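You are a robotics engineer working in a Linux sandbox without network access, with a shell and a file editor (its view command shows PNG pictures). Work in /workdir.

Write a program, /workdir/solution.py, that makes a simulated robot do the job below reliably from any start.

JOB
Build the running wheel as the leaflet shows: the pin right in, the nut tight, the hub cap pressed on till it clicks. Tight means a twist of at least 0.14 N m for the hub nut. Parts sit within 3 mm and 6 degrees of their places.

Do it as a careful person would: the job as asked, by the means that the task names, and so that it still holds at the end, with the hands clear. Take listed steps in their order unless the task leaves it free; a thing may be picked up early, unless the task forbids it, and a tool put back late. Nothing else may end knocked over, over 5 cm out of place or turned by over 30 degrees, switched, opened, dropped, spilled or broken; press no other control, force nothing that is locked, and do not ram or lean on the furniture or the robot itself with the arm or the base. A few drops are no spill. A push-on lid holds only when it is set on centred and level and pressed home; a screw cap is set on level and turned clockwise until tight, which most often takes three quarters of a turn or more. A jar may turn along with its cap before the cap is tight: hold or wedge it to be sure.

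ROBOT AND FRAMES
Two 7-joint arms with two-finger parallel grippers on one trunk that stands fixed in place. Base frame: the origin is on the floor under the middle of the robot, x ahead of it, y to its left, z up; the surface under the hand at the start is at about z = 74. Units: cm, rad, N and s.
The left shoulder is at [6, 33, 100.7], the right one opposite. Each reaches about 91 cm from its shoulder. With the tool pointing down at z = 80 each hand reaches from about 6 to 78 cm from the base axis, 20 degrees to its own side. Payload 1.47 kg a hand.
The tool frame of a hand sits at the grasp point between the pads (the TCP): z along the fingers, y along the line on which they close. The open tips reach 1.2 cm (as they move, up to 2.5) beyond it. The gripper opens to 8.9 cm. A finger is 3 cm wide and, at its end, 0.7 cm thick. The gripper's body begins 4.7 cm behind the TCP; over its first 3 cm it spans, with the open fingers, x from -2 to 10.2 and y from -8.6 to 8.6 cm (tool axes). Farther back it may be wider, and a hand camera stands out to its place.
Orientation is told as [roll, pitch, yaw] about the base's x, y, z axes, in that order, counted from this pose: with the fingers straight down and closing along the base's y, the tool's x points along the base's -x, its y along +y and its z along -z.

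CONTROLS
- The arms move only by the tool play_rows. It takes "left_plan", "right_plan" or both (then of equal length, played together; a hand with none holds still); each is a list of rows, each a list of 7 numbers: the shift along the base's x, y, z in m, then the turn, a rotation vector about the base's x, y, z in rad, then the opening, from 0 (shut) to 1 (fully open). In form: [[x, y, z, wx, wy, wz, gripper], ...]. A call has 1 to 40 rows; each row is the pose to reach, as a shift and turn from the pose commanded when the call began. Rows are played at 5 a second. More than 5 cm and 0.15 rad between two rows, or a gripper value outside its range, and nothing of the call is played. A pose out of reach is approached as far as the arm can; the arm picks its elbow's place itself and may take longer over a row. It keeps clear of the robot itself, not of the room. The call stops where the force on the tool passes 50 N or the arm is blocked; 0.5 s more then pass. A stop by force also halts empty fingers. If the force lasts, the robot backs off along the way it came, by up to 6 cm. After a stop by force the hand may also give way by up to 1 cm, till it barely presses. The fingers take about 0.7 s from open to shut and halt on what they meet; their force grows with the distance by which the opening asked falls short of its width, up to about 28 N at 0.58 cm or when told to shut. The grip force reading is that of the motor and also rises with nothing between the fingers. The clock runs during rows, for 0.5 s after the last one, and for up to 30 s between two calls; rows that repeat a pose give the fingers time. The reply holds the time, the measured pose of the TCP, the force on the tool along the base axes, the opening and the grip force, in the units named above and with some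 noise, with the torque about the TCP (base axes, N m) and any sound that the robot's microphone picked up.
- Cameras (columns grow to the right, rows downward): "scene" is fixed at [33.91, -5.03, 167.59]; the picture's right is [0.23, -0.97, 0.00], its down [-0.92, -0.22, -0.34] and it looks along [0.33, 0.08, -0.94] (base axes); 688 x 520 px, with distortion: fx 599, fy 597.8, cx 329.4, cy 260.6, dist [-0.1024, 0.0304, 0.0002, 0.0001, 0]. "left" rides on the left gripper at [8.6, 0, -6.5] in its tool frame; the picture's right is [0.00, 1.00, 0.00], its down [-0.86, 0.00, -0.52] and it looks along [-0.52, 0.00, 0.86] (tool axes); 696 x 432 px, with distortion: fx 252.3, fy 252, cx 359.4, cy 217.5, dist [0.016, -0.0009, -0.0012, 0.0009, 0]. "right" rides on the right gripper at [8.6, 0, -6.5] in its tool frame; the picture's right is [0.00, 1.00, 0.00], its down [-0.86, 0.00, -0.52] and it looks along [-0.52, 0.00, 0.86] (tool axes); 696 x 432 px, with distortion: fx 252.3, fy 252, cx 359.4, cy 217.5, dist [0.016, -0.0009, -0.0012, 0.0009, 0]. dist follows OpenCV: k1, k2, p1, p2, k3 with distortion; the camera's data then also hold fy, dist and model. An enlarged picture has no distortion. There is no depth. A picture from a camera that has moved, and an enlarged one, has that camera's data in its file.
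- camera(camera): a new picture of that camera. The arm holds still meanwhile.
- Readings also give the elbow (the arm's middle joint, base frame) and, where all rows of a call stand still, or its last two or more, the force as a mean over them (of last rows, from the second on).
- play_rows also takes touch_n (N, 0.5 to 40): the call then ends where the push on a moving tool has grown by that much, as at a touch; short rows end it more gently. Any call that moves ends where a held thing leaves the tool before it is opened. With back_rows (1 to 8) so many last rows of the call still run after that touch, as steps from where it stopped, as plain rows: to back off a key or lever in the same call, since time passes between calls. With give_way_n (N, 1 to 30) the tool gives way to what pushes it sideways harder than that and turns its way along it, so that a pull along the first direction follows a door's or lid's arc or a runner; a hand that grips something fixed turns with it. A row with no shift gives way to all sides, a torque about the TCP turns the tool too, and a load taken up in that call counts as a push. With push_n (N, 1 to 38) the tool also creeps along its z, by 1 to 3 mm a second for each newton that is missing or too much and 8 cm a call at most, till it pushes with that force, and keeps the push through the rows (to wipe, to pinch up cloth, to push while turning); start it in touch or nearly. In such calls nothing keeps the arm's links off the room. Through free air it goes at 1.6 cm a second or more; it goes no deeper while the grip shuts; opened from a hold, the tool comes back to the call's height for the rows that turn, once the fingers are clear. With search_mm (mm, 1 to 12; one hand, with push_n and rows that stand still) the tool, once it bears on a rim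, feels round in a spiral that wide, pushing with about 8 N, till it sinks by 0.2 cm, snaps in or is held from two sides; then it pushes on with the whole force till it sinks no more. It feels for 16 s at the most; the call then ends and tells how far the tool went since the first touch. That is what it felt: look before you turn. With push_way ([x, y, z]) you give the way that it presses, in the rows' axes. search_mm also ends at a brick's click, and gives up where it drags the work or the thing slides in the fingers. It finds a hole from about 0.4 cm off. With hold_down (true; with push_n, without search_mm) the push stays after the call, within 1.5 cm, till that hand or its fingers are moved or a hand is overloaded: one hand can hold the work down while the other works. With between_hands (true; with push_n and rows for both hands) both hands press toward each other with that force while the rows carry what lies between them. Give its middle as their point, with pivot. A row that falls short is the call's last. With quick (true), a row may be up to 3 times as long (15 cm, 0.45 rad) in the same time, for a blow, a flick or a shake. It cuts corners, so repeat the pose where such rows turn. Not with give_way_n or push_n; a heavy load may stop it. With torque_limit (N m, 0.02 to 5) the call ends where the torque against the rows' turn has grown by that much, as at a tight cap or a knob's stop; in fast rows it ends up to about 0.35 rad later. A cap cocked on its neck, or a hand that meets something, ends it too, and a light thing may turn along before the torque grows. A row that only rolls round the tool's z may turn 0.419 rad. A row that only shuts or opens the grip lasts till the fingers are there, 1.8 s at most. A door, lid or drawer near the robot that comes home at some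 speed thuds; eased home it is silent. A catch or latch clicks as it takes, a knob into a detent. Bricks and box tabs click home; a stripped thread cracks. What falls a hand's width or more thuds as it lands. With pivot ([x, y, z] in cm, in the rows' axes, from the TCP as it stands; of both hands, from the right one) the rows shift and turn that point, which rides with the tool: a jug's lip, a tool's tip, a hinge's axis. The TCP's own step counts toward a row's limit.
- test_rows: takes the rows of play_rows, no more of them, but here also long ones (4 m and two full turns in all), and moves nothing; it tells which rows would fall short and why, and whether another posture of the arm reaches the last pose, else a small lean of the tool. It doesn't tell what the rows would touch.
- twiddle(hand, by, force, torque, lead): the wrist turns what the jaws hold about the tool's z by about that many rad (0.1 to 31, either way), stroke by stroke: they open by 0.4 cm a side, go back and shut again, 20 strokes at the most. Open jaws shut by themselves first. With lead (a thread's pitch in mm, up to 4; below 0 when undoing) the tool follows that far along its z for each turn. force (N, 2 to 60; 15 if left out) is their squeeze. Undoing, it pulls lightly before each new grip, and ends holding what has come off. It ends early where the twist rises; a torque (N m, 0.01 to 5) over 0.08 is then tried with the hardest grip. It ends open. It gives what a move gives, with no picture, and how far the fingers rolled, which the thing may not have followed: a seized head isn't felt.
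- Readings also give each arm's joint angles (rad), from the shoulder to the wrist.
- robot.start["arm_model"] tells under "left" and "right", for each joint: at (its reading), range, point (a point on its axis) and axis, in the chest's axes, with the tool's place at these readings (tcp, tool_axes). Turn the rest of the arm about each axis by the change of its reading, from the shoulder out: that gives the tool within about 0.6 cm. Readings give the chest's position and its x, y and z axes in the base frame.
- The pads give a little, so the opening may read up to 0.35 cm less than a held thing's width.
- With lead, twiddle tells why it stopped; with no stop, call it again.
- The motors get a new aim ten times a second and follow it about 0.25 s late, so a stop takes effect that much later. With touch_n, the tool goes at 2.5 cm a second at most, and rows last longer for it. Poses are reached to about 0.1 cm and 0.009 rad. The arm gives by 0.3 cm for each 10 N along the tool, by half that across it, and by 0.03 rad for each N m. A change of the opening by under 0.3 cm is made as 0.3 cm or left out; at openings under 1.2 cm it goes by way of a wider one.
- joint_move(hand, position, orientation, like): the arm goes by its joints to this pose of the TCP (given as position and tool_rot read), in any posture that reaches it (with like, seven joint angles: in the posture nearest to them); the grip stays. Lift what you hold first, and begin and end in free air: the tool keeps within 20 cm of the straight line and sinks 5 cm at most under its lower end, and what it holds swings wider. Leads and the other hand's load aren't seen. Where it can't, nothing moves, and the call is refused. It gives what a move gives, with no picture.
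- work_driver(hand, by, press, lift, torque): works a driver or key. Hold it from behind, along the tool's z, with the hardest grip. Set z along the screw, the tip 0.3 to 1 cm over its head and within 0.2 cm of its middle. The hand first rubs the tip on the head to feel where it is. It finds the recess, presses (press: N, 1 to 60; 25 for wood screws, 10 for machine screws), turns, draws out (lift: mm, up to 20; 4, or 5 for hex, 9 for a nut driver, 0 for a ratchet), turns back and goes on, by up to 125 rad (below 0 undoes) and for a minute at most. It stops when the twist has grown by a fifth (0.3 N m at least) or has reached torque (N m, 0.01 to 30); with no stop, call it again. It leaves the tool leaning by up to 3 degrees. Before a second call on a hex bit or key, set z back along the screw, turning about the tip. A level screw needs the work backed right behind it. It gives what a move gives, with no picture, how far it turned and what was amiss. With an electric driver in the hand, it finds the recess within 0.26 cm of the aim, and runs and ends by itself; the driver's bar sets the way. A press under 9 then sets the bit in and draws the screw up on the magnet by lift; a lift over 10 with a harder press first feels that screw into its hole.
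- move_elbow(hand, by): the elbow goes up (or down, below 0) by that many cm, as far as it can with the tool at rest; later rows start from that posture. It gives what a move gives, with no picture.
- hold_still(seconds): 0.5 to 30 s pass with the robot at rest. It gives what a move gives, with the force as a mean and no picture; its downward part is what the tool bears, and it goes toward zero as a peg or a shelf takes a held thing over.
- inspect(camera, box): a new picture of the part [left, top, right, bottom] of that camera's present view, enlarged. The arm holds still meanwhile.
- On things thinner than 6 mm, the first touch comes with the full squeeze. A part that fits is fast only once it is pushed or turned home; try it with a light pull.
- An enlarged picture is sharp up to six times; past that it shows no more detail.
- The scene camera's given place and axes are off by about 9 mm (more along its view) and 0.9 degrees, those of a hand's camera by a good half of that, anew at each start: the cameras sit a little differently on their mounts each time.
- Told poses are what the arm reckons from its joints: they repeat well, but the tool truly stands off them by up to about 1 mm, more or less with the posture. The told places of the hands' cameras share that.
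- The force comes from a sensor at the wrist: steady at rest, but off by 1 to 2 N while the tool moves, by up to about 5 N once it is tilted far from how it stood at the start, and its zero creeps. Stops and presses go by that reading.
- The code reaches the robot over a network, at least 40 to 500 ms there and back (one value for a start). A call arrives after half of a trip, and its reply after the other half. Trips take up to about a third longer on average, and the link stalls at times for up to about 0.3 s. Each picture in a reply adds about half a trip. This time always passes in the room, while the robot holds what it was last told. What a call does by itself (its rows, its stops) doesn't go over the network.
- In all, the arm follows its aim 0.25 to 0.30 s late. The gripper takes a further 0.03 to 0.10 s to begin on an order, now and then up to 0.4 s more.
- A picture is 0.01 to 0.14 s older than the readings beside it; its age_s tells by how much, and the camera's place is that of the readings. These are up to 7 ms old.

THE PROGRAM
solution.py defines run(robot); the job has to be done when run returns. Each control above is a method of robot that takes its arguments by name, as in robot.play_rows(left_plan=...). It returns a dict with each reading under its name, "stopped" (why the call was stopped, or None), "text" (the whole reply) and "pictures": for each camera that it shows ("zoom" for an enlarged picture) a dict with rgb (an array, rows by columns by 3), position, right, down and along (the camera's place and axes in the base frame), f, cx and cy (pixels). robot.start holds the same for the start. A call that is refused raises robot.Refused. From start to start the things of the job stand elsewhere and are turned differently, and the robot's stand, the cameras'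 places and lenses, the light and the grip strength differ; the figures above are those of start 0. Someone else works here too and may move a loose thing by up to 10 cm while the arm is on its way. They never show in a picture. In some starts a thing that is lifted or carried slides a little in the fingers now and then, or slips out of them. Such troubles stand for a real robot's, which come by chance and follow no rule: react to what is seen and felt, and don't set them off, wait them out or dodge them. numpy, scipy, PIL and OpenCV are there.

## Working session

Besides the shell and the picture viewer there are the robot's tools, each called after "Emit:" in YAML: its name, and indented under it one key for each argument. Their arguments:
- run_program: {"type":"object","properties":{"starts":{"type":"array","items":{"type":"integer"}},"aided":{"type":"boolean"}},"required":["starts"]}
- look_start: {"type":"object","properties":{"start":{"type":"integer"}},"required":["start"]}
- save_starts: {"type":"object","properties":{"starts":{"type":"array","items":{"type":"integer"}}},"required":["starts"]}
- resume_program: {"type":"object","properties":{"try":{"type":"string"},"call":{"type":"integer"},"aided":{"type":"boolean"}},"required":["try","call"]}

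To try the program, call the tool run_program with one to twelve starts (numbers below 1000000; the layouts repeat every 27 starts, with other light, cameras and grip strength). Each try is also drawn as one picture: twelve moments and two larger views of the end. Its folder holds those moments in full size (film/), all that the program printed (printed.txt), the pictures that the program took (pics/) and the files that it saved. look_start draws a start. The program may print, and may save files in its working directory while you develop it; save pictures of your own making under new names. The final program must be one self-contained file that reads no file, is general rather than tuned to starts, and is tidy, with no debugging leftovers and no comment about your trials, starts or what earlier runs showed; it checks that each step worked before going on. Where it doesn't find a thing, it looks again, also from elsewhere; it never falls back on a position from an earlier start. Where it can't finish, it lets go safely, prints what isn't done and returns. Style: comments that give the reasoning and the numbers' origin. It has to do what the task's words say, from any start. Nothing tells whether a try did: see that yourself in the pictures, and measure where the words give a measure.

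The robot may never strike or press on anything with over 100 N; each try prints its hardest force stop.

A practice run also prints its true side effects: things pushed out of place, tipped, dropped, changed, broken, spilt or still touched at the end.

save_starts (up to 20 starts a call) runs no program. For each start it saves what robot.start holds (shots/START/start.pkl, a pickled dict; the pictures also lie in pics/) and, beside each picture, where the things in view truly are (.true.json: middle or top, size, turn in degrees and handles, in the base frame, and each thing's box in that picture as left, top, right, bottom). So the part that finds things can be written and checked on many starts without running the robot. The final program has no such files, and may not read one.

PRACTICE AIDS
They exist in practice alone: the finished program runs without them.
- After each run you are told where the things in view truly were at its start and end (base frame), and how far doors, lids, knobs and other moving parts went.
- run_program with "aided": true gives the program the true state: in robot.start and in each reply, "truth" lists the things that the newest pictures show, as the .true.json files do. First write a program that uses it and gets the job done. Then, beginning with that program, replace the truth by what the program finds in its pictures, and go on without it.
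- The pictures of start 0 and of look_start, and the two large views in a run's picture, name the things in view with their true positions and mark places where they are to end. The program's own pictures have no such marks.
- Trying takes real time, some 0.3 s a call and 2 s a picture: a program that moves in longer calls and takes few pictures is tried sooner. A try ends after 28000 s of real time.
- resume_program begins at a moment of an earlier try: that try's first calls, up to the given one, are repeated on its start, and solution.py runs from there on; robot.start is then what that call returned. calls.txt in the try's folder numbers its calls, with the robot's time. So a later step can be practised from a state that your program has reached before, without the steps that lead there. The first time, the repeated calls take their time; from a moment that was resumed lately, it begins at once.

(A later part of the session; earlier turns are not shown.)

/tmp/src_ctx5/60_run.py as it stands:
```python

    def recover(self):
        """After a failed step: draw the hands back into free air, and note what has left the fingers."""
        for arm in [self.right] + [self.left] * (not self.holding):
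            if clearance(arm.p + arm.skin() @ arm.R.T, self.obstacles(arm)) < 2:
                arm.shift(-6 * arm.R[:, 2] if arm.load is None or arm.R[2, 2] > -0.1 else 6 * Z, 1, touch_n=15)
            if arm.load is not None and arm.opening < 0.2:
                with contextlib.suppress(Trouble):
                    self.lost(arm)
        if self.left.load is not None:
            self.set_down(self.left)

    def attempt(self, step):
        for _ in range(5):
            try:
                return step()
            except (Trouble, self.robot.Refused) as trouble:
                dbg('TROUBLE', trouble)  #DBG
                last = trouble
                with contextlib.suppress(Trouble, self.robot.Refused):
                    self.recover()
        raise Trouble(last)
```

```bash
cd /workdir && cat src/50_build.py src/60_run.py
```

```text
# ---------------------------------------------------------------- the leaflet's steps

ON_AXLE = turn(Y, -90)                      # axes of a round part on the axle, in the stand's frame
# The left hand's pose on the upright: set back so that the drum clears it, and leaning a little for reach.
STEADY_AT, STEADY_AXES = np.array([FACE + 2.0, 0, 15.1]), leaning(0, 4)
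ASTRIDE = 1.2       # an opening that passes the 0.8 cm axle and bears on the narrowest ring
ROUND = [(1, 0), (-1, 0), (0, 1), (0, -1), (1, 1), (-1, -1), (1, -1), (-1, 1)]


class Builder(Hands):
    foot = None     # as it was seen together with the pin

    def aim(self, place, nominal):
        """The right tool's pose, near the axes `nominal`, that brings its load to the pose `place`."""
        load = self.right.load
        R = swing(nominal @ load.R[:, 2], place.R[:, 2]) @ nominal
        return place.p - R @ load.p, R

    def draw_back(self, way, step=2):
        self.right.shift(self.stand.R @ np.array(way, float), step)

    def fetch(self, shape):
        """Get a part into the right hand, held as it has to be fitted. One that lies on its side, out of reach
        or hemmed in is first moved to a free spot."""
        for _ in range(6):
            if self.right.load is not None:
                return
            thing = self.find(shape)
            plan = self.plan_grip(self.right, thing, fitting_grips(thing))
            if plan and self.stand and not self.holding:
                self.steady()
                plan = self.plan_grip(self.right, thing, fitting_grips(thing))
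            if plan:
                self.take(self.right, thing, plan)
            else:
                self.relocate(thing)
        raise Trouble("the %s could not be brought into a pose to grip" % shape.name)

    # Steps 1 and 2.

    def sight_socket(self, foot):
        """With the upright hovering over the socket, the left camera sees both at once, so that its own
        errors drop out of the way from one to the other."""
        arm = self.right
        views = [self.peer(self.left, foot.point(0, 2.5, SOCKET_TOP + 0.8), 9, 28,
                           [leaning(yaw, lean) for yaw in yaws for lean in (60, 70)], foot)
                 for yaws in ((-90, -82), (-60, -68))]
        self.park(self.left)
        moved = []
        for thing, side, sweep in (arm.held(), 1.8, [1, 0.4, 1.2]), (foot, SOCKET_SIDE, [0.8, 0.8, 0.4]):
            expected = HOLE.at([0, side, PIN_HEIGHT], turn(X, -90)).carried(thing.p, thing.R)
            hole, share = expected.fit(views, [0.6, 0.4, 0.4, 0, 0, 0], sweep=sweep, reaches=(6, 4, 3))
            dbg('hole', thing.name, hole.p, hole.p - expected.p, share)  #DBG
            if share < SURE:
                raise Trouble("the %s was not seen where it should be" % thing.name)
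            moved.append(thing.at(thing.p + hole.p - expected.p))
        arm.load = moved[0].within(arm.p, arm.R)
        return self.update(foot, moved[1])

    def raise_upright(self):
        arm = self.right
        if arm.load is None:
            # What lies close behind the foot would be hard to get at once the upright stands.
            for thing in self.lying("spacer") + self.lying("nut") + self.lying("cap"):
                if any(foot.distance(thing.p) < 6 and thing.p[0] > foot.p[0] for foot in self.lying("foot")):
                    self.relocate(self.find(thing))
        foot = self.find(FOOT, self.left)
        self.fetch(UPRIGHT)
        self.use(arm)
        R = foot.R @ arm.load.R.T
        self.go(arm, foot.point(0, 0, SOCKET_TOP + 5) - R @ arm.load.p, R)
        self.check_load(arm)
        R = foot.R @ arm.load.R.T
        arm.move(foot.point(0, 0, SOCKET_TOP + 1.5) - R @ arm.load.p, R, step=1.5, rest=2, touch_n=6)
        foot = self.sight_socket(foot)
        R = foot.R @ arm.load.R.T
        # The upright's chamfers forgive about a millimetre; a miss lands on the socket's rim and is tried aside.
        for x, y in [(0, 0)] + ROUND:
            p = foot.point(0.13 * x, 0.13 * y, 0) - R @ arm.load.p
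            arm.settle(p + (SOCKET_TOP + 0.5) * Z, R, step=0.5)
            arm.shift(-(SOCKET_TOP + 0.7) * Z, 0.3, touch_n=8)
            dbg('socket', x, y, arm.p - p, arm.force)  #DBG
            if arm.p[2] - p[2] < 0.5:
                break
            arm.move(p + (SOCKET_TOP + 1.2) * Z, R, step=0.5)
        else:
            raise Trouble("the upright did not go into the socket")
        # The foot is loose. If the left hand would not reach the upright, the stand is slid toward it.
        toward = unit((self.left.points[0] - foot.p) * [1, 1, 0])
        for distance in np.arange(0, 15, 0.5):
            if self.left.posture(foot.point(*STEADY_AT) + distance * toward + 2.5 * Z, foot.R @ STEADY_AXES) is not None:
                break
        if distance:
            arm.shift(0.25 * Z)
            arm.shift(distance * toward, 0.4, touch_n=15)
        dbg('slid', distance)  #DBG
        self.update(foot)
        self.stand, self.joined = foot.at(arm.held().p * [1, 1, 0] + foot.p[2] * Z), [FOOT, UPRIGHT]
        arm.load = None
        arm.jaws(6, 3)
        self.draw_back([-12, 0, 1])

    # The left hand keeps the loose stand from sliding and tipping while parts are pushed on.

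    def level_foot(self):
        """The upright has a degree of play in its socket; the foot's 1 cm plate lies flat on the board."""
        return FOOT.at(self.stand.p * [1, 1, 0] + (TABLE_Z + BOARD_TOP + 1) * Z, turn(Z, heading(self.stand.R[:, 0])))

    def find_stand(self):
        """Foot and upright from above, on the left hand's way to them. If they have been moved, from higher up."""
        def fit(view, sweep, yaws):
            foot = self.level_foot()
            fits = [STAND.at(foot.p, turn(Z, yaw) @ foot.R).fit([view], [1, 1, 0.03, 0.3, 0.3, 4], self.built()[2:],
                                                               sweep=[sweep, sweep, 0], reaches=(16, 9, 5, 3)) for yaw in yaws]
            stand, share = max(fits, key=lambda fit: fit[0].merit([view], fit[1]))
            dbg_found('steady', UPRIGHT.at(stand.p, stand.R), share)  #DBG
            if share > SURE:
                self.stand = stand
            return share > SURE

        for lean in 20, 35, 5:
            self.go(self.left, self.stand.point(*STEADY_AT) + [-3, 1, 7], self.stand.R @ STEADY_AXES)
            if fit(self.left.zoom(self.stand.point(-1, 0, 9), 15), 2, (0, -6, 6)):
                return
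            fit(self.look(self.left, self.stand.point(-3, 0, 6), 32, 36, lean), 11, range(-30, 31, 10))
        raise Trouble("the stand was not found")

    def steady(self, force=6):
        """Pressed down hard, the foot would stick while the top gives, and the stand would tip; 6 N let it follow."""
        arm, fresh = self.left, not self.holding
        if fresh:
            self.park(self.right)
            if arm.load is not None:
                self.set_down(arm)
            arm.jaws(6)
            self.find_stand()
            p, R = self.stand.point(*STEADY_AT), self.stand.R @ STEADY_AXES
            arm.move(p + 2.5 * Z, R)
            arm.settle(p, R, 0.06, step=1, touch_n=10)
            arm.jaws(0, 2)
            self.stand, self.holding = self.stand, force
            if abs(arm.opening - 3.5) > 0.35:
                self.let_go()
                raise Trouble("the left hand did not get hold of the upright")
        if fresh or self.holding != force:
            self.holding = force
            arm.play([arm.row()] * 8, push_n=force, push_way=[0, 0, -1], hold_down=True)
            dbg('held', arm.force)  #DBG
        if fresh:
            self.sight_stand()

    def sight_stand(self):
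        """Foot and upright, from two sides with the right camera; this gives the axle's direction."""
        arm, views = self.right, []
        for offset in (-16, -9, 1), (-17, 2, -2):
            self.go(arm, self.stand.point(*offset) + (AXLE_HEIGHT + 1) * Z, self.stand.R @ LEVEL)
            views.append(arm.zoom(self.stand.point(-3, 0, 10), 13))
        others = [self.left.hand()] + self.built()[:1] + self.built()[2:]
        stand, share = UPRIGHT.at(self.stand.p, self.stand.R).fit(views, [1, 1, 0.2, 1, 2, 3], others, sweep=[1, 1, 0])
        dbg_found('stand', stand, share); dbg('   ', np.degrees(rotvec(stand.R)))  #DBG
        if share > SURE:
            self.stand = stand
        if arm.load is None:
            self.feel_tip()
            self.fingers_to(AXLE_TIP - 7, 4.5)
            self.sight_tip()
            self.draw_back([-7, 0, 0])

    # Step 3.

    def insert_pin(self):
        arm = self.right
        self.fetch(PIN)
        self.steady(15)         # the pin is pushed low down, where only the foot's friction holds against it
        foot = self.level_foot()
        home = PIN.at([0, -SOCKET_SIDE - 1, PIN_HEIGHT], turn(X, 90))

        def pose(out):
            """The tool's pose with the pin that far from home."""
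            return self.aim(home.at(home.p - out * Y).carried(foot.p, foot.R), foot.R @ leaning(-90, -26))

        # The hole is seen once over the pin's head, and once beside its tip.
        self.go(arm, pose(8.5)[0] + 8.5 * Z, pose(8.5)[1])
        views = [arm.zoom(foot.point(0, -SOCKET_SIDE, PIN_HEIGHT), 5)]
        for attempt in range(3):
            arm.move(pose(7.6)[0] - 0.2 * Z, pose(7.6)[1], step=1.5, touch_n=8)
            views.append(arm.zoom(foot.point(0, -SOCKET_SIDE - 3, PIN_HEIGHT), 7))
            self.check_load(arm, views[-1])
            expected = HOLE.at([0, -SOCKET_SIDE, PIN_HEIGHT], turn(X, 90)).carried(foot.p, foot.R)
            hole, share = expected.fit(views[-1 if attempt else 0:], [0.5, 0.1 if attempt else 0.4, 0.2, 0, 0, 0],
                                       sweep=[0.8, 0.5 * (not attempt), 0.4], reaches=(6, 4, 3))
            dbg('hole', hole.p, hole.p - expected.p, share)  #DBG
            if share < THERE:
                raise Trouble("the pin's hole was not seen")
            foot = foot.at(foot.p + hole.p - expected.p)
            arm.settle(*pose(6.6), step=0.5)
            arm.shift(6.0 * foot.R[:, 1], 0.3, touch_n=6)
            out = (home.carried(foot.p, foot.R).p - arm.held().p) @ foot.R[:, 1]
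            dbg('pin out', out, arm.force)  #DBG
            if out < 1.4:
                break
        else:
            arm.move(*pose(9), step=0.5)
            raise Trouble("the pin did not go into its hole")
        self.joined.append(home)
        self.foot, arm.load = foot, None
        arm.jaws(2.8, 2)

    def push_pin(self):
        """The fingers stood out past the pin's head, so the last bit is pushed with their shut tips."""
        arm, foot, home = self.right, self.foot, self.joined[2]
        R, inward = foot.R @ leaning(-90, -26), foot.R[:, 1]
        touching = foot.point(0, -SOCKET_SIDE - 2, PIN_HEIGHT + 0.2) - R @ [-1.45, 0, fingertips(0)]
        if norm(arm.p - touching) > 5:
            self.go(arm, touching - 3 * inward + 6 * Z, R)
        arm.move(touching - 2 * inward, R, step=1)
        arm.jaws(0, 2)
        for force in 10, 18, 26:
            arm.shift(((touching - arm.p) @ inward + 0.05 * force) * inward, 0.2, touch_n=force)
            out = (touching - arm.p) @ inward
            dbg('pin pushed', out, arm.force)  #DBG
            if out < 0.3:
                break
        arm.shift(-3 * inward + Z, 1)
        arm.jaws(5)
        _, share = home.carried(foot.p, foot.R).fit([arm.zoom(foot.point(*home.p), 6)], [0.1, 1, 0.03, 0, 0, 0],
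                                                    [foot], axes=foot.R, sweep=[0, 1.5, 0])
        dbg('pin seen', share)  #DBG
        arm.shift(-3 * inward + 8 * Z)
        if share < THERE:
            self.joined.pop()
            raise Trouble("the pin is not in its hole")
        if out > 0.3:
            raise Trouble("the pin stands %.0f mm out" % (10 * out))

    # Steps 4 to 11.

    def seat(self, shape):
        """Where a part belongs on the axle, in the stand's frame: against the parts that are on it already."""
        x = FACE - sum(np.ptp(BORE[part.name]) for part in self.joined[3:])
        return shape.at([x + BORE[shape.name][0], 0, AXLE_HEIGHT], ON_AXLE)

    def on_axle(self, x):
        """The right tool's pose with the mouth of its load's bore, or else its fingertips, at x on the axle."""
        arm = self.right
        if arm.load is None:
            return self.stand.point(x - fingertips(arm.opening), 0, AXLE_HEIGHT), self.stand.R @ LEVEL
        place = arm.load.at([x + BORE[arm.load.name][0], 0, AXLE_HEIGHT], ON_AXLE)
        return self.aim(place.carried(self.stand.p, self.stand.R), self.stand.R @ LEVEL)

    def reached(self):
        """The x to which that point has come."""
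        return (self.right.p - self.on_axle(0)[0]) @ self.stand.R[:, 0]

    def advance(self, x, force, step=0.2):
        """Along the axle to x, or till the push has grown to that force. Returns how far short it ended."""
        self.right.shift((x - self.reached()) * self.stand.R[:, 0], step, touch_n=force)
        dbg('advance', x, force, 'short', x - self.reached(), self.right.force)  #DBG
        return x - self.reached()

    def sight_tip(self):
        """The axle's tip is seen nearly end on, and then together with the load, so that what error there is
        in the camera's place is the same for both."""
        arm, views = self.right, []
        p, R = self.on_axle(AXLE_TIP - 7)
        self.go(arm, p - 3 * Z, R)
        views.append(arm.zoom(self.stand.point(AXLE_TIP + 0.5, 0, AXLE_HEIGHT), 5))
        gap = 1.0 + (0 if arm.load is None else arm.load.solids[0].radii[0])        # the camera looks past its rim
        arm.move(*self.on_axle(AXLE_TIP - gap), step=2)
        views.append(arm.zoom(self.stand.point(AXLE_TIP - gap / 2 - 0.2, 0, AXLE_HEIGHT), 5))
        if arm.load is not None:
            self.check_load(arm, views[1])
        end, share = AXLE_END.at(self.stand.p, self.stand.R).fit(views, [0.2, 0.3, 0.3, 0, 0, 0], self.built()[3:],
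                                                                 sweep=[0, 0.5, 0.5], reaches=(8, 5, 3))
        dbg('tip', end.p - self.stand.p, share, end.point(AXLE_TIP, 0, AXLE_HEIGHT))  #DBG
        if share < THERE:
            raise Trouble("the axle's tip was not seen")
        self.stand = self.stand.at(end.p)

    def feel_tip(self):
        """Touch the axle's tip with the shut fingers: that tells its x, which pictures from ahead hardly do."""
        self.fingers_to(AXLE_TIP - 1, 0)
        error = 1.3 - self.advance(AXLE_TIP + 1.3, 3)
        self.stand = self.stand.at(self.stand.point(error, 0, 0))

    def fingers_to(self, x, opening):
        """Bring the empty right hand's fingertips straight back to x on the axle, and set their opening there."""
        arm = self.right
        if norm(across(arm.p - self.on_axle(x)[0], self.stand.R[:, 0])) > 2:
            self.go(arm, *self.on_axle(AXLE_TIP - 7))
        elif self.reached() > x + 0.1:
            self.draw_back([x - self.reached(), 0, 0], 1)
        if abs(arm.grip - opening) > 0.01:
            arm.jaws(opening, 2)
        arm.settle(*self.on_axle(x), within=0.08, tries=2, step=1.5)

    def gauge(self):
        """How far the last part stands short of its seat, felt with the fingertips astride the axle.
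        A part that slides freely is pushed home by it."""
        self.feel_tip()
        self.fingers_to(AXLE_TIP - 0.6, ASTRIDE)
        return self.advance(self.back() + 0.7, 5) - 0.7

    def back(self):
        """The x of the last part's outer face, when it is seated; on the drum, that of the hub's rim."""
        seat = self.joined[-1]
        return seat.p[0] - (1.6 if seat.name == "drum" else BORE[seat.name][1])

    def twist(self, angles, force):
        """Roll the right hand about the axle through these angles, pushing along it. The wrist is near the
        clockwise end of its range here, so all of them are negative."""
        arm, along = self.right, self.stand.R[:, 0]
        if arm.load is None:
            return arm.play([arm.row(spin=roll * arm.R[:, 2]) for roll in angles], push_n=force)
        return arm.play([arm.row(spin=roll * along) for roll in angles], push_n=force,
                        push_way=along.tolist(), pivot=(arm.held().p - arm.p).tolist())

    def wring(self, goal, force):
        """Push on to x = goal while twisting to and fro. A bearing grips the axle with some 25 N, about all
        that the pads hold; when it turns, most of that friction lies round the axle, and less moves it along."""
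        arm = self.right
        stroke = -(np.r_[1:4, 2:-1:-1] * 0.4 if arm.load is None else np.r_[1:7, 5:-1:-1] * 0.14)
        for _ in range(8):
            before = self.reached()
            stopped = self.twist([*stroke, *stroke, 0], force)["stopped"]
            dbg('wring', force, before - AXLE_TIP, self.reached() - AXLE_TIP, 'goal', goal - AXLE_TIP, arm.force, arm.opening, self.left.p, stopped); trr(self,'bearing','drum','washer')  #DBG
            if stopped or self.reached() > goal or self.reached() < before + 0.12:
                break

    def enter(self, shape, depth):
        """Fetch a part and bring it at least that far onto the axle. If it meets the tip, feel round for the bore."""
        arm = self.right
        self.fetch(shape)
        self.steady()
        if shape is DRUM:       # it hides the tip, which was sighted when the left hand took hold
            self.go(arm, *self.on_axle(AXLE_TIP - 4))
            self.check_load(arm)
        else:
            self.sight_tip()
        arm.settle(*self.on_axle(AXLE_TIP - 0.5), step=0.5)
        save(self, 's_%s%d' % (shape.name, len(self.joined)))  #DBG
        self.advance(AXLE_TIP + depth + 0.5, 4)
        remedies = [lambda: arm.play([arm.row()] * 2, push_n=8, search_mm=4)]
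        if shape is BEARING:
            remedies = [lambda: self.wring(AXLE_TIP + depth, 15), *remedies, lambda: self.wring(AXLE_TIP + depth, 21)]
        for remedy in remedies:
            if self.reached() < AXLE_TIP + depth and arm.opening > 0.2:
                remedy()
                dbg('remedy', self.reached() - AXLE_TIP, arm.force)  #DBG
        if self.reached() < AXLE_TIP + depth or arm.opening < 0.2:
            self.draw_back([AXLE_TIP - 1.5 - self.reached(), 0, 0], 0.5)
            raise Trouble("the %s did not go on the axle" % shape.name)

    def release(self):
        """Let go of the part on the axle, easing off the push first so that the arm does not spring forward."""
        arm = self.right
        push = -arm.force @ self.stand.R[:, 0]
        if push > 4:
            self.draw_back([-0.05 * push, 0, 0])       # both arms together give 0.05 cm for each newton
        self.joined.append(self.seat(arm.load))
        arm.load = None
        arm.jaws(arm.opening + 0.9, 2)

    def slide_on(self, shape):
        goal = self.seat(shape).p[0] - BORE[shape.name][0]
        self.enter(shape, 1.1)
        # The fingers stand out ahead of a small part, so they carry it to a centimetre from its seat.
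        if shape is DRUM:
            self.advance(goal + 0.5, 10, 0.3)
        elif shape is BEARING:
            for force in 17, 22:
                if self.reached() < goal - 1.4:
                    self.wring(goal - 1.4, force)
        elif self.reached() < goal - 1.2:
            self.advance(goal - 0.9, 10, 0.4)
        self.release()

    def push_home(self):
        for force in 17, 22, 27, None:
            short = self.gauge()
            dbg('home', self.joined[-1].name, short, self.left.p); trr(self,'bearing','drum','washer','spacer')  #DBG
            if short < 0.2 or force is None:
                break
            self.wring(self.back() + 0.02 * force, force)       # the pads give that much
        self.draw_back([AXLE_TIP - 8 - self.reached(), 0, 0], 1.5)
        if short > 0.45:        # less than that the nut draws up
            raise Trouble("the %s stands %.0f mm short of its seat" % (self.joined[-1].name, 10 * short))

    def start_nut(self):
        """Turn the nut back, then on, without letting go; a light pull tells whether it has taken the thread."""
        arm = self.right
        self.enter(NUT, 0.45)
        turns = np.arange(1, 33) * 0.14
        for force in 5, 9:
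            self.twist(-turns, 3)
            dbg('back', self.reached() - AXLE_TIP, arm.force); trr(self,'nut','washer')  #DBG
            self.twist([*turns, turns[-1]], force)
            dbg('on', self.reached() - AXLE_TIP, arm.force); trr(self,'nut','washer')  #DBG
            arm.shift(-(0.05 * force + 0.45) * self.stand.R[:, 0], 0.15, rest=3)
            dbg('pull', self.reached() - AXLE_TIP, arm.force); trr(self,'nut','washer')  #DBG
            if arm.force @ self.stand.R[:, 0] > 3.5:
                arm.shift(0.45 * self.stand.R[:, 0])
                return self.release()
            self.advance(AXLE_TIP + 1.5, 3)
        self.draw_back([AXLE_TIP - 1.5 - self.reached(), 0, 0], 0.5)
        raise Trouble("the nut did not take the thread")

    def tighten(self):
        """Run the nut up to 0.2 N m, well over the 0.14 asked for. It takes the thread, of about 2 mm pitch,
        1.5 cm from its seat."""
        arm = self.right
        short = 1.5 if self.reached() > AXLE_TIP - 1 else self.gauge()
        self.fingers_to(self.back() - short + 1.1, 3.8)
        for _ in range(8):
            reply = arm.read(self.robot.twiddle(hand="right", by=31, force=15, torque=0.2, lead=2))
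            dbg('twiddle', self.reached() - AXLE_TIP, arm.opening, reply['stopped']); trr(self,'nut','washer')  #DBG
            if reply["stopped"] or self.reached() > self.back() + 1.9:
                break
        arm.grip = arm.opening
        short = self.gauge()
        dbg('nut home', short)  #DBG
        self.draw_back([AXLE_TIP - 8 - self.reached(), 0, 0], 1.5)
        if "torque asked for" not in str(reply["stopped"]) or short > 0.3:
            raise Trouble("the nut is not tight")

    def set_cap(self):
        """Push the cap on as hard as the pads allow."""
        arm = self.right
        arm.clicks = 0
        self.enter(CAP, 0.4)
        for force in 12, 18, 24:
            if not arm.clicks:
                arm.play([arm.row()] * 6, push_n=force)
                dbg('cap', force, self.reached() - AXLE_TIP, arm.force, self.left.p, self.left.force, arm.clicks); trr(self,'nut','cap','upright')  #DBG
        self.release()

    def press_cap(self):
        """If it has not clicked yet, press on its nose with the shut fingers."""
        arm = self.right
        if not arm.clicks:
            self.fingers_to(self.back() - 1.2, 0)
            dbg('nose', self.advance(self.back() + 0.7, 4) - 0.7)  #DBG
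        for force in 18, 24, 28, 32, 35, 38:
            if not arm.clicks:
                arm.play([arm.row()] * 7, push_n=force)
                dbg('press', force, self.reached() - self.back(), arm.force, self.left.p, self.left.force, arm.clicks); trr(self,'nut','cap','upright')  #DBG
        self.draw_back([-2, 0, 0], 0.4)
        self.draw_back([-7, 0, 0])
        if not arm.clicks:
            raise Trouble("the cap did not click")


# ---------------------------------------------------------------- the job

def leaflet(b):
    """The leaflet's steps: what is to be done, how its part gets there, and how it is brought home and checked."""
    rings = [("the %s on the axle" % shape.name, functools.partial(b.slide_on, shape), b.push_home)
             for shape in (WASHER, SPACER, BEARING, DRUM, BEARING, WASHER)]
    return [("the upright in the foot", b.raise_upright, lambda: None), ("the pin right in", b.insert_pin, b.push_pin),
            *rings, ("the nut tight", b.start_nut, b.tighten), ("the hub cap clicked on", b.set_cap, b.press_cap)]


def attempt(b, step):
    """Try a step up to six times. If it fails twice running, part and stand are found and gripped anew."""
    for count in range(6):
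        try:
            return step()
        except (Trouble, b.robot.Refused) as trouble:
            dbg('TROUBLE', trouble)  #DBG
            reason = str(trouble)
        with contextlib.suppress(Trouble, b.robot.Refused):
            b.recover()
            if count % 2 and b.right.load is not None:
                b.set_down(b.right)
                b.let_go()
    raise Trouble(reason)


def run(robot):
    robot = Counted(robot)  #DBG
    b = Builder(robot)
    work(b)  #DBG
def work(b, first=0):  #DBG
    steps = leaflet(b)

    def next_step():
        _, bring, finish = steps[0]
        if len(b.joined) + len(steps) < 12:     # the wheel has eleven parts, and this one is not on yet
            bring()
        finish()

    try:
        del steps[:first]  #DBG
        if not first:  #DBG
          attempt(b, b.survey)  #DBG2
        while steps:
            attempt(b, next_step)
            del steps[0]
            save(b, 's%d' % (10 - len(steps)))  #DBG
            if len(steps) == DBG.get('stop'): break  #DBG
    except Trouble as trouble:
        print("Stopped: %s. Not done: %s." % (trouble, "; ".join(step[0] for step in steps)))
    finally:
        for action in b.recover, lambda: b.right.load and b.set_down(b.right), lambda: b.park(b.right), b.let_go:
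            with contextlib.suppress(Trouble, b.robot.Refused):
                action()
```

```bash
cd /workdir && cat src/35_bench.py
```

```text
# ---------------------------------------------------------------- the bench: what lies where, and moving among it

SIGHT = turn(Y, -20) @ Z    # the line of sight in the tool frame: that far off its z, the fingers are out of the picture


def clearance(points, obstacles):
    return min(obstacle.distance(points).min() for obstacle in obstacles)


class Bench:
    """The two arms, and what they have seen of the table."""

    def __init__(self, robot):
        self.robot = robot
        self.right, self.left = Arm(robot, "right"), Arm(robot, "left")
        self.right.both = self.left.both = [self.right, self.left]
        self.board = None
        self.fixed = [TABLE]
        self.things = []        # what lies loose, each where it was last seen
        self.holding = 0        # the force with which the left hand holds the upright down, if it does
        self.stand = None
        self.joined = []        # what has been put together, told in the stand's frame

    @property
    def stand(self):
        """The frame of foot and upright, once they are joined. The left arm gives a few millimetres under a
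        push, and while it holds the upright, the stand goes with it."""
        stand, hand = self.measured
        return stand.at(stand.p + (self.left.p - hand) * [1, 1, 0]) if self.holding else stand

    @stand.setter
    def stand(self, stand):
        self.measured = stand, self.left.p

    def obstacles(self, arm, *but):
        other = self.left if arm is self.right else self.right
        return ([thing for thing in self.fixed + self.things if thing not in but] + self.built()
                + [other.hand()] + ([] if other.load is None else [other.held()]))

    def built(self):
        return [part.carried(self.stand.p, self.stand.R) for part in self.joined]

    def neighbours(self, thing):
        """What may hide some of a loose thing."""
        return [other for other in self.things + self.built() if other is not thing and other.distance(thing.p) < 10]

    def lying(self, name):
        return [thing for thing in self.things if thing.name == name]

    def update(self, old, new=None):
        self.things = [thing for thing in self.things if thing is not old] + [new] * (new is not None)
        return new

    def rest_pose(self, arm):
        """High over the near part of the table, out of the other arm's way."""
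        return np.array([42.0, -20, 103] if arm is self.right else [40.0, 42, 103]), FAR

    def go(self, arm, p, R):
        """Through free air to a pose, by the joints. The way is checked for hand and load, and if it is
        tight it is bent upward, or led by way of the arm's rest pose."""
        p, obstacles, skin = np.array(p, float), self.obstacles(arm), arm.skin()

        def room(q):
            place, axes = arm.forward(q)[:2]
            return clearance(place + skin @ axes.T, obstacles)

        goal = (p, R, arm.posture(p, R))
        if goal[2] is None:
            raise NoWay("the %s arm does not reach %s" % (arm.side, np.round(p)))
        margin = min(2.0, room(arm.q) - 0.1, room(goal[2]) - 0.1)
        up, over, rest = [(*pose, arm.posture(*pose)) for pose in (
            (arm.p + 8 * Z - 4 * X, arm.R), (p + 8 * Z - 4 * X, R), self.rest_pose(arm))]
        for stops in [], [up], [over], [up, over], [rest], [up, rest], [rest, over], [up, rest, over]:
            joints = [arm.q] + [stop[2] for stop in stops + [goal]]
            if any(q is None for q in joints) or not all(
                    room(q) > margin for a, b in zip(joints, joints[1:])
                    for q in np.linspace(a, b, 3 + int(14 * np.abs(b - a).max()))[1:]):
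                continue
            dbg('go', arm.side, p, len(stops), margin)  #DBG
            try:
                for stop in stops + [goal]:
                    reply = arm.joints_to(*stop)
                    if reply["stopped"]:
                        raise Trouble("the %s arm was stopped on its way: %s" % (arm.side, reply["stopped"]))
                return
            except self.robot.Refused:
                dbg('refused', sys.exc_info()[1])  #DBG
                continue
        raise NoWay("no free way for the %s arm to %s" % (arm.side, np.round(p)))

    def park(self, arm):
        if norm(arm.p - self.rest_pose(arm)[0]) > 1:
            self.go(arm, *self.rest_pose(arm))

    def let_go(self):
        if self.holding:
            self.stand, self.holding = self.stand, 0
            self.left.jaws(6, 2)
            self.left.move(self.left.p + 6 * Z)
            self.left.move(self.left.p + [-2, 6, 4])
            self.park(self.left)

    def use(self, arm):
        """Make way for an arm: the other one goes to rest, unless it is steadying the upright."""
        if arm is self.left:
            self.park(self.right)
            self.let_go()
        elif not self.holding:
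            self.park(self.left)

    def nearer(self, point):
        """The arm for a place: the right one, which does the fitting, as far out as it reaches with ease."""
        right, left = (norm((point - arm.points[0])[:2]) for arm in (self.right, self.left))
        return self.right if right < max(72, left) else self.left

    def peer(self, arm, point, size, distance, turns, but=None):
        """A picture of a point, `size` cm high there, with the first of these tool axes that is free and in
        reach and has a clear view."""
        obstacles, screens = self.obstacles(arm), self.obstacles(arm, but)
        for R in turns:
            way = R @ SIGHT
            p, sight = point - distance * way - R @ arm.camera_at, point - np.arange(size / 2, distance, 0.5)[:, None] * way
            if (clearance(p + arm.skin() @ R.T, obstacles) > 2.5 and clearance(sight, screens) > 0.7
                    and arm.posture(p, R) is not None):
                with contextlib.suppress(NoWay):
                    self.go(arm, p, R)
                    return arm.zoom(point, size)
        raise NoWay("the %s arm finds no place from which to see %s" % (arm.side, np.round(point)))

    def look(self, arm, point, size, distance, lean=30, unlike=None, but=None):
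        """Peer down at the table, with the tool leaning by about `lean`, or else so as to see the point
        some 30 degrees from the view `unlike`."""
        def cost(R):
            forward, sideways = np.degrees(np.arcsin(R[:, 2] @ outward[:, :2]))
            miss = forward - lean if unlike is None else angle(R @ SIGHT, point - unlike.C) - 32
            return abs(miss) + 0.4 * abs(sideways) + 0.3 * angle(R @ SIGHT, -Z)

        self.use(arm)
        outward = turn(Z, heading(point - arm.points[0]))
        turns = [outward @ turn(Y, -forward) @ turn(X, sideways) @ FAR
                 for forward in range(0, 51, 10) for sideways in (0, -15, 15, -30, 30)]
        return self.peer(arm, point, size, distance, sorted(turns, key=cost), but)

    # Finding things.

    def overview(self, arm, lean=20):
        """The near and the far half of the table on this arm's side, each 32 by 51 cm."""
        y = -16 if arm is self.right else 26
        return [self.look(arm, np.array([x, y, TABLE_Z + 4]), 30, 33, lean) for x in (47, 72)]

    def scene_views(self):
        """The fixed camera's picture in enlarged quarters; it places things to a centimetre or two."""
        views, (rows, columns) = [], self.robot.start["pictures"]["scene"]["rgb"].shape[:2]
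        for left, top in itertools.product((0, 0.45), repeat=2):
            box = np.array([left, top, left + 0.55, top + 0.55]) * [columns, rows, columns, rows]
            picture = self.robot.inspect(camera="scene", box=[int(b) for b in box])["pictures"]["zoom"]
            views.append(View(picture, np.array(picture["position"]),
                              np.stack([picture["right"], picture["down"], picture["along"]], 1)))
        return views

    def sightings(self, views, shape):
        """Rough poses of a part in these views, likeliest first, leaving out what is known to be something else."""
        big = PATCH[shape.name][0] > 20
        seen = [patch for group in ([views] if big else [[view] for view in views]) for patch in patches(group, shape.name)]
        taken, found = self.fixed[3:] + self.things + self.built(), []
        for _, p, way in sorted(seen, key=lambda patch: patch[0]):
            if big or clearance(p + Tube(0.5, (0, 3)).skin(0.3), taken + found) > 0:
                found.append(rough_pose(shape, p, way))
        return found

    def survey(self):
        """Calibrate both cameras, find the board, and note roughly where each part lies."""
        for arm, y in (self.right, -10), (self.left, 25):
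            # The arms begin with their elbows out, close to the wall; this posture has them upright.
            for x in 45, 40, 50:
                p = np.array([x, y, 100.0])
                arm.joints_to(p, DOWN, arm.posture(p, DOWN))
                if arm.opening < OPEN - 0.1:
                    arm.jaws(OPEN)
                if arm.calibrate():
                    break
            else:
                raise Trouble("the %s camera does not show its own fingers clearly" % arm.side)
        for lean in 20, 35, 10:
            views = self.overview(self.left, lean) + self.overview(self.right, lean)
            for _, p, way in patches(views, "board"):
                guess = BOARD.at(p, frame(way * np.sign(way[1]), Z))
                board, share = guess.fit(views, [1, 1, 0, 0, 0, 2], reaches=(16, 9, 5, 3))
                dbg('board', board.p, board.R[:, 0], share)  #DBG
                if share > 0.2:
                    self.board = board
                    self.fixed += [board] + [thing.carried(board.p, board.R) for thing in [FIXTURES] + KEEP_OUT]
                    for shape in DRUM, FOOT, UPRIGHT, PIN, NUT, WASHER, WASHER, BEARING, BEARING, CAP, SPACER:
                        self.things += self.sightings(views, shape)[:1]
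                    dbg_things(self.things)  #DBG
                    return self.true_up(self.right)
        raise Trouble("the work board was not found")

    def true_up(self, arm):
        """The fingers pin the camera down only near themselves; it may still be turned by half a degree about
        them. That shows as a small part seeming to shift while the camera comes straight toward it."""
        for guess in self.lying("washer") + self.lying("bearing"):
            views = [self.look(arm, guess.p, 7, distance, 20, but=guess) for distance in (42, 17)]
            thing, share = guess.fit(views[1:], [1, 1, 1, 0, 0, 0], sweep=[1.2, 1.2, 0])
            thing = self.settled(thing)
            (far, share), (near, share2) = (thing.fit([view], [1, 1, 0, 0, 0, 0], sweep=[0.6, 0.6, 0]) for view in views)
            lever = views[1].C - views[0].C
            spin = np.cross(lever, near.p - far.p) / (lever @ lever)
            dbg('true_up', far.p, near.p, share, share2, np.degrees(spin @ arm.R))  #DBG
            if min(share, share2) > 0.7 and norm(spin) < 0.035 and norm(lever) < 28:
                change, tips = rotation(spin @ arm.R), 0.8 * Z
                arm.camera_at, arm.camera_axes = tips + change @ (arm.camera_at - tips), change @ arm.camera_axes
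                return

    def examine(self, arm, guess):
        """Look closely at a thing from two sides and fit its pose. None if it is not there."""
        middle, size, distance = close_up(guess)
        views, rays = [], []
        for _ in range(2):
            views.append(self.look(arm, middle, size, distance, unlike=views[0] if views else None, but=guess))
            near = [p for _, p, _ in patches(views[-1:], guess.name) if size < 20 and norm((p - middle)[:2]) < 3]
            if near:
                middle = min(near, key=lambda p: norm(p - middle))
                rays.append((views[-1].C, unit(middle - views[-1].C)))
        middle = crossing(rays) if len(rays) == 2 else middle
        thing, share = fit_loose(guess, middle, views, self.neighbours(guess))
        dbg_found('examine', thing, share)  #DBG
        return self.settled(thing) if share > SURE else None

    def settled(self, thing):
        """A thing that stands or lies level rests on one of a few surfaces, whose heights are known better
        than two pictures tell them."""
        if thing.R[2, 2] < 0 and thing.name in ("washer", "spacer", "bearing", "nut"):     # alike at both ends
            thing = thing.at(thing.p, thing.R @ turn(X, 180))
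        axis = thing.R[:, 2]
        level = min(Z, -Z, across(axis, Z) + 1e-9 * X, key=lambda way: angle(axis, way))
        if thing.name == "pin" or angle(axis, level) > 7:
            return thing
        thing = thing.at(thing.p, swing(axis, level) @ thing.R)
        on_peg = self.fixed[2].distance(thing.p) < 0.6 and thing.name in ("washer", "bearing")
        surfaces = TABLE_Z + np.array([0, BOARD_TOP, BOARD_TOP + (PEG_SHOULDER if on_peg else 1)])
        gap = min(surfaces + ROUNDING - thing.skin()[:, 2].min(), key=abs)
        return thing.at(thing.p + Z * gap * (abs(gap) < 0.4))

    def find(self, shape, arm=None):
        """A part's exact pose. If it is no longer where it was, the search widens."""
        def searches():
            for guess in self.lying(shape.name)[:1]:
                yield [guess]
                yield self.sightings([self.look(self.nearer(guess.p), guess.p, 30, 33, 20)], shape)
            for lean in 20, 40:
                yield self.sightings(self.overview(self.right, lean), shape)
                yield self.sightings(self.overview(self.left, lean), shape)
                self.park(self.left)
                yield self.sightings(self.scene_views(), shape)

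        for guesses in searches():
            for guess in guesses[:3]:
                self.update(guess, guess)
                try:
                    thing = self.examine(arm or self.nearer(guess.p), guess)
                except NoWay:
                    dbg('examine failed', sys.exc_info()[1])  #DBG
                    thing = None
                if self.update(guess, thing):
                    return thing
        raise Trouble("the %s was not found" % shape.name)
```

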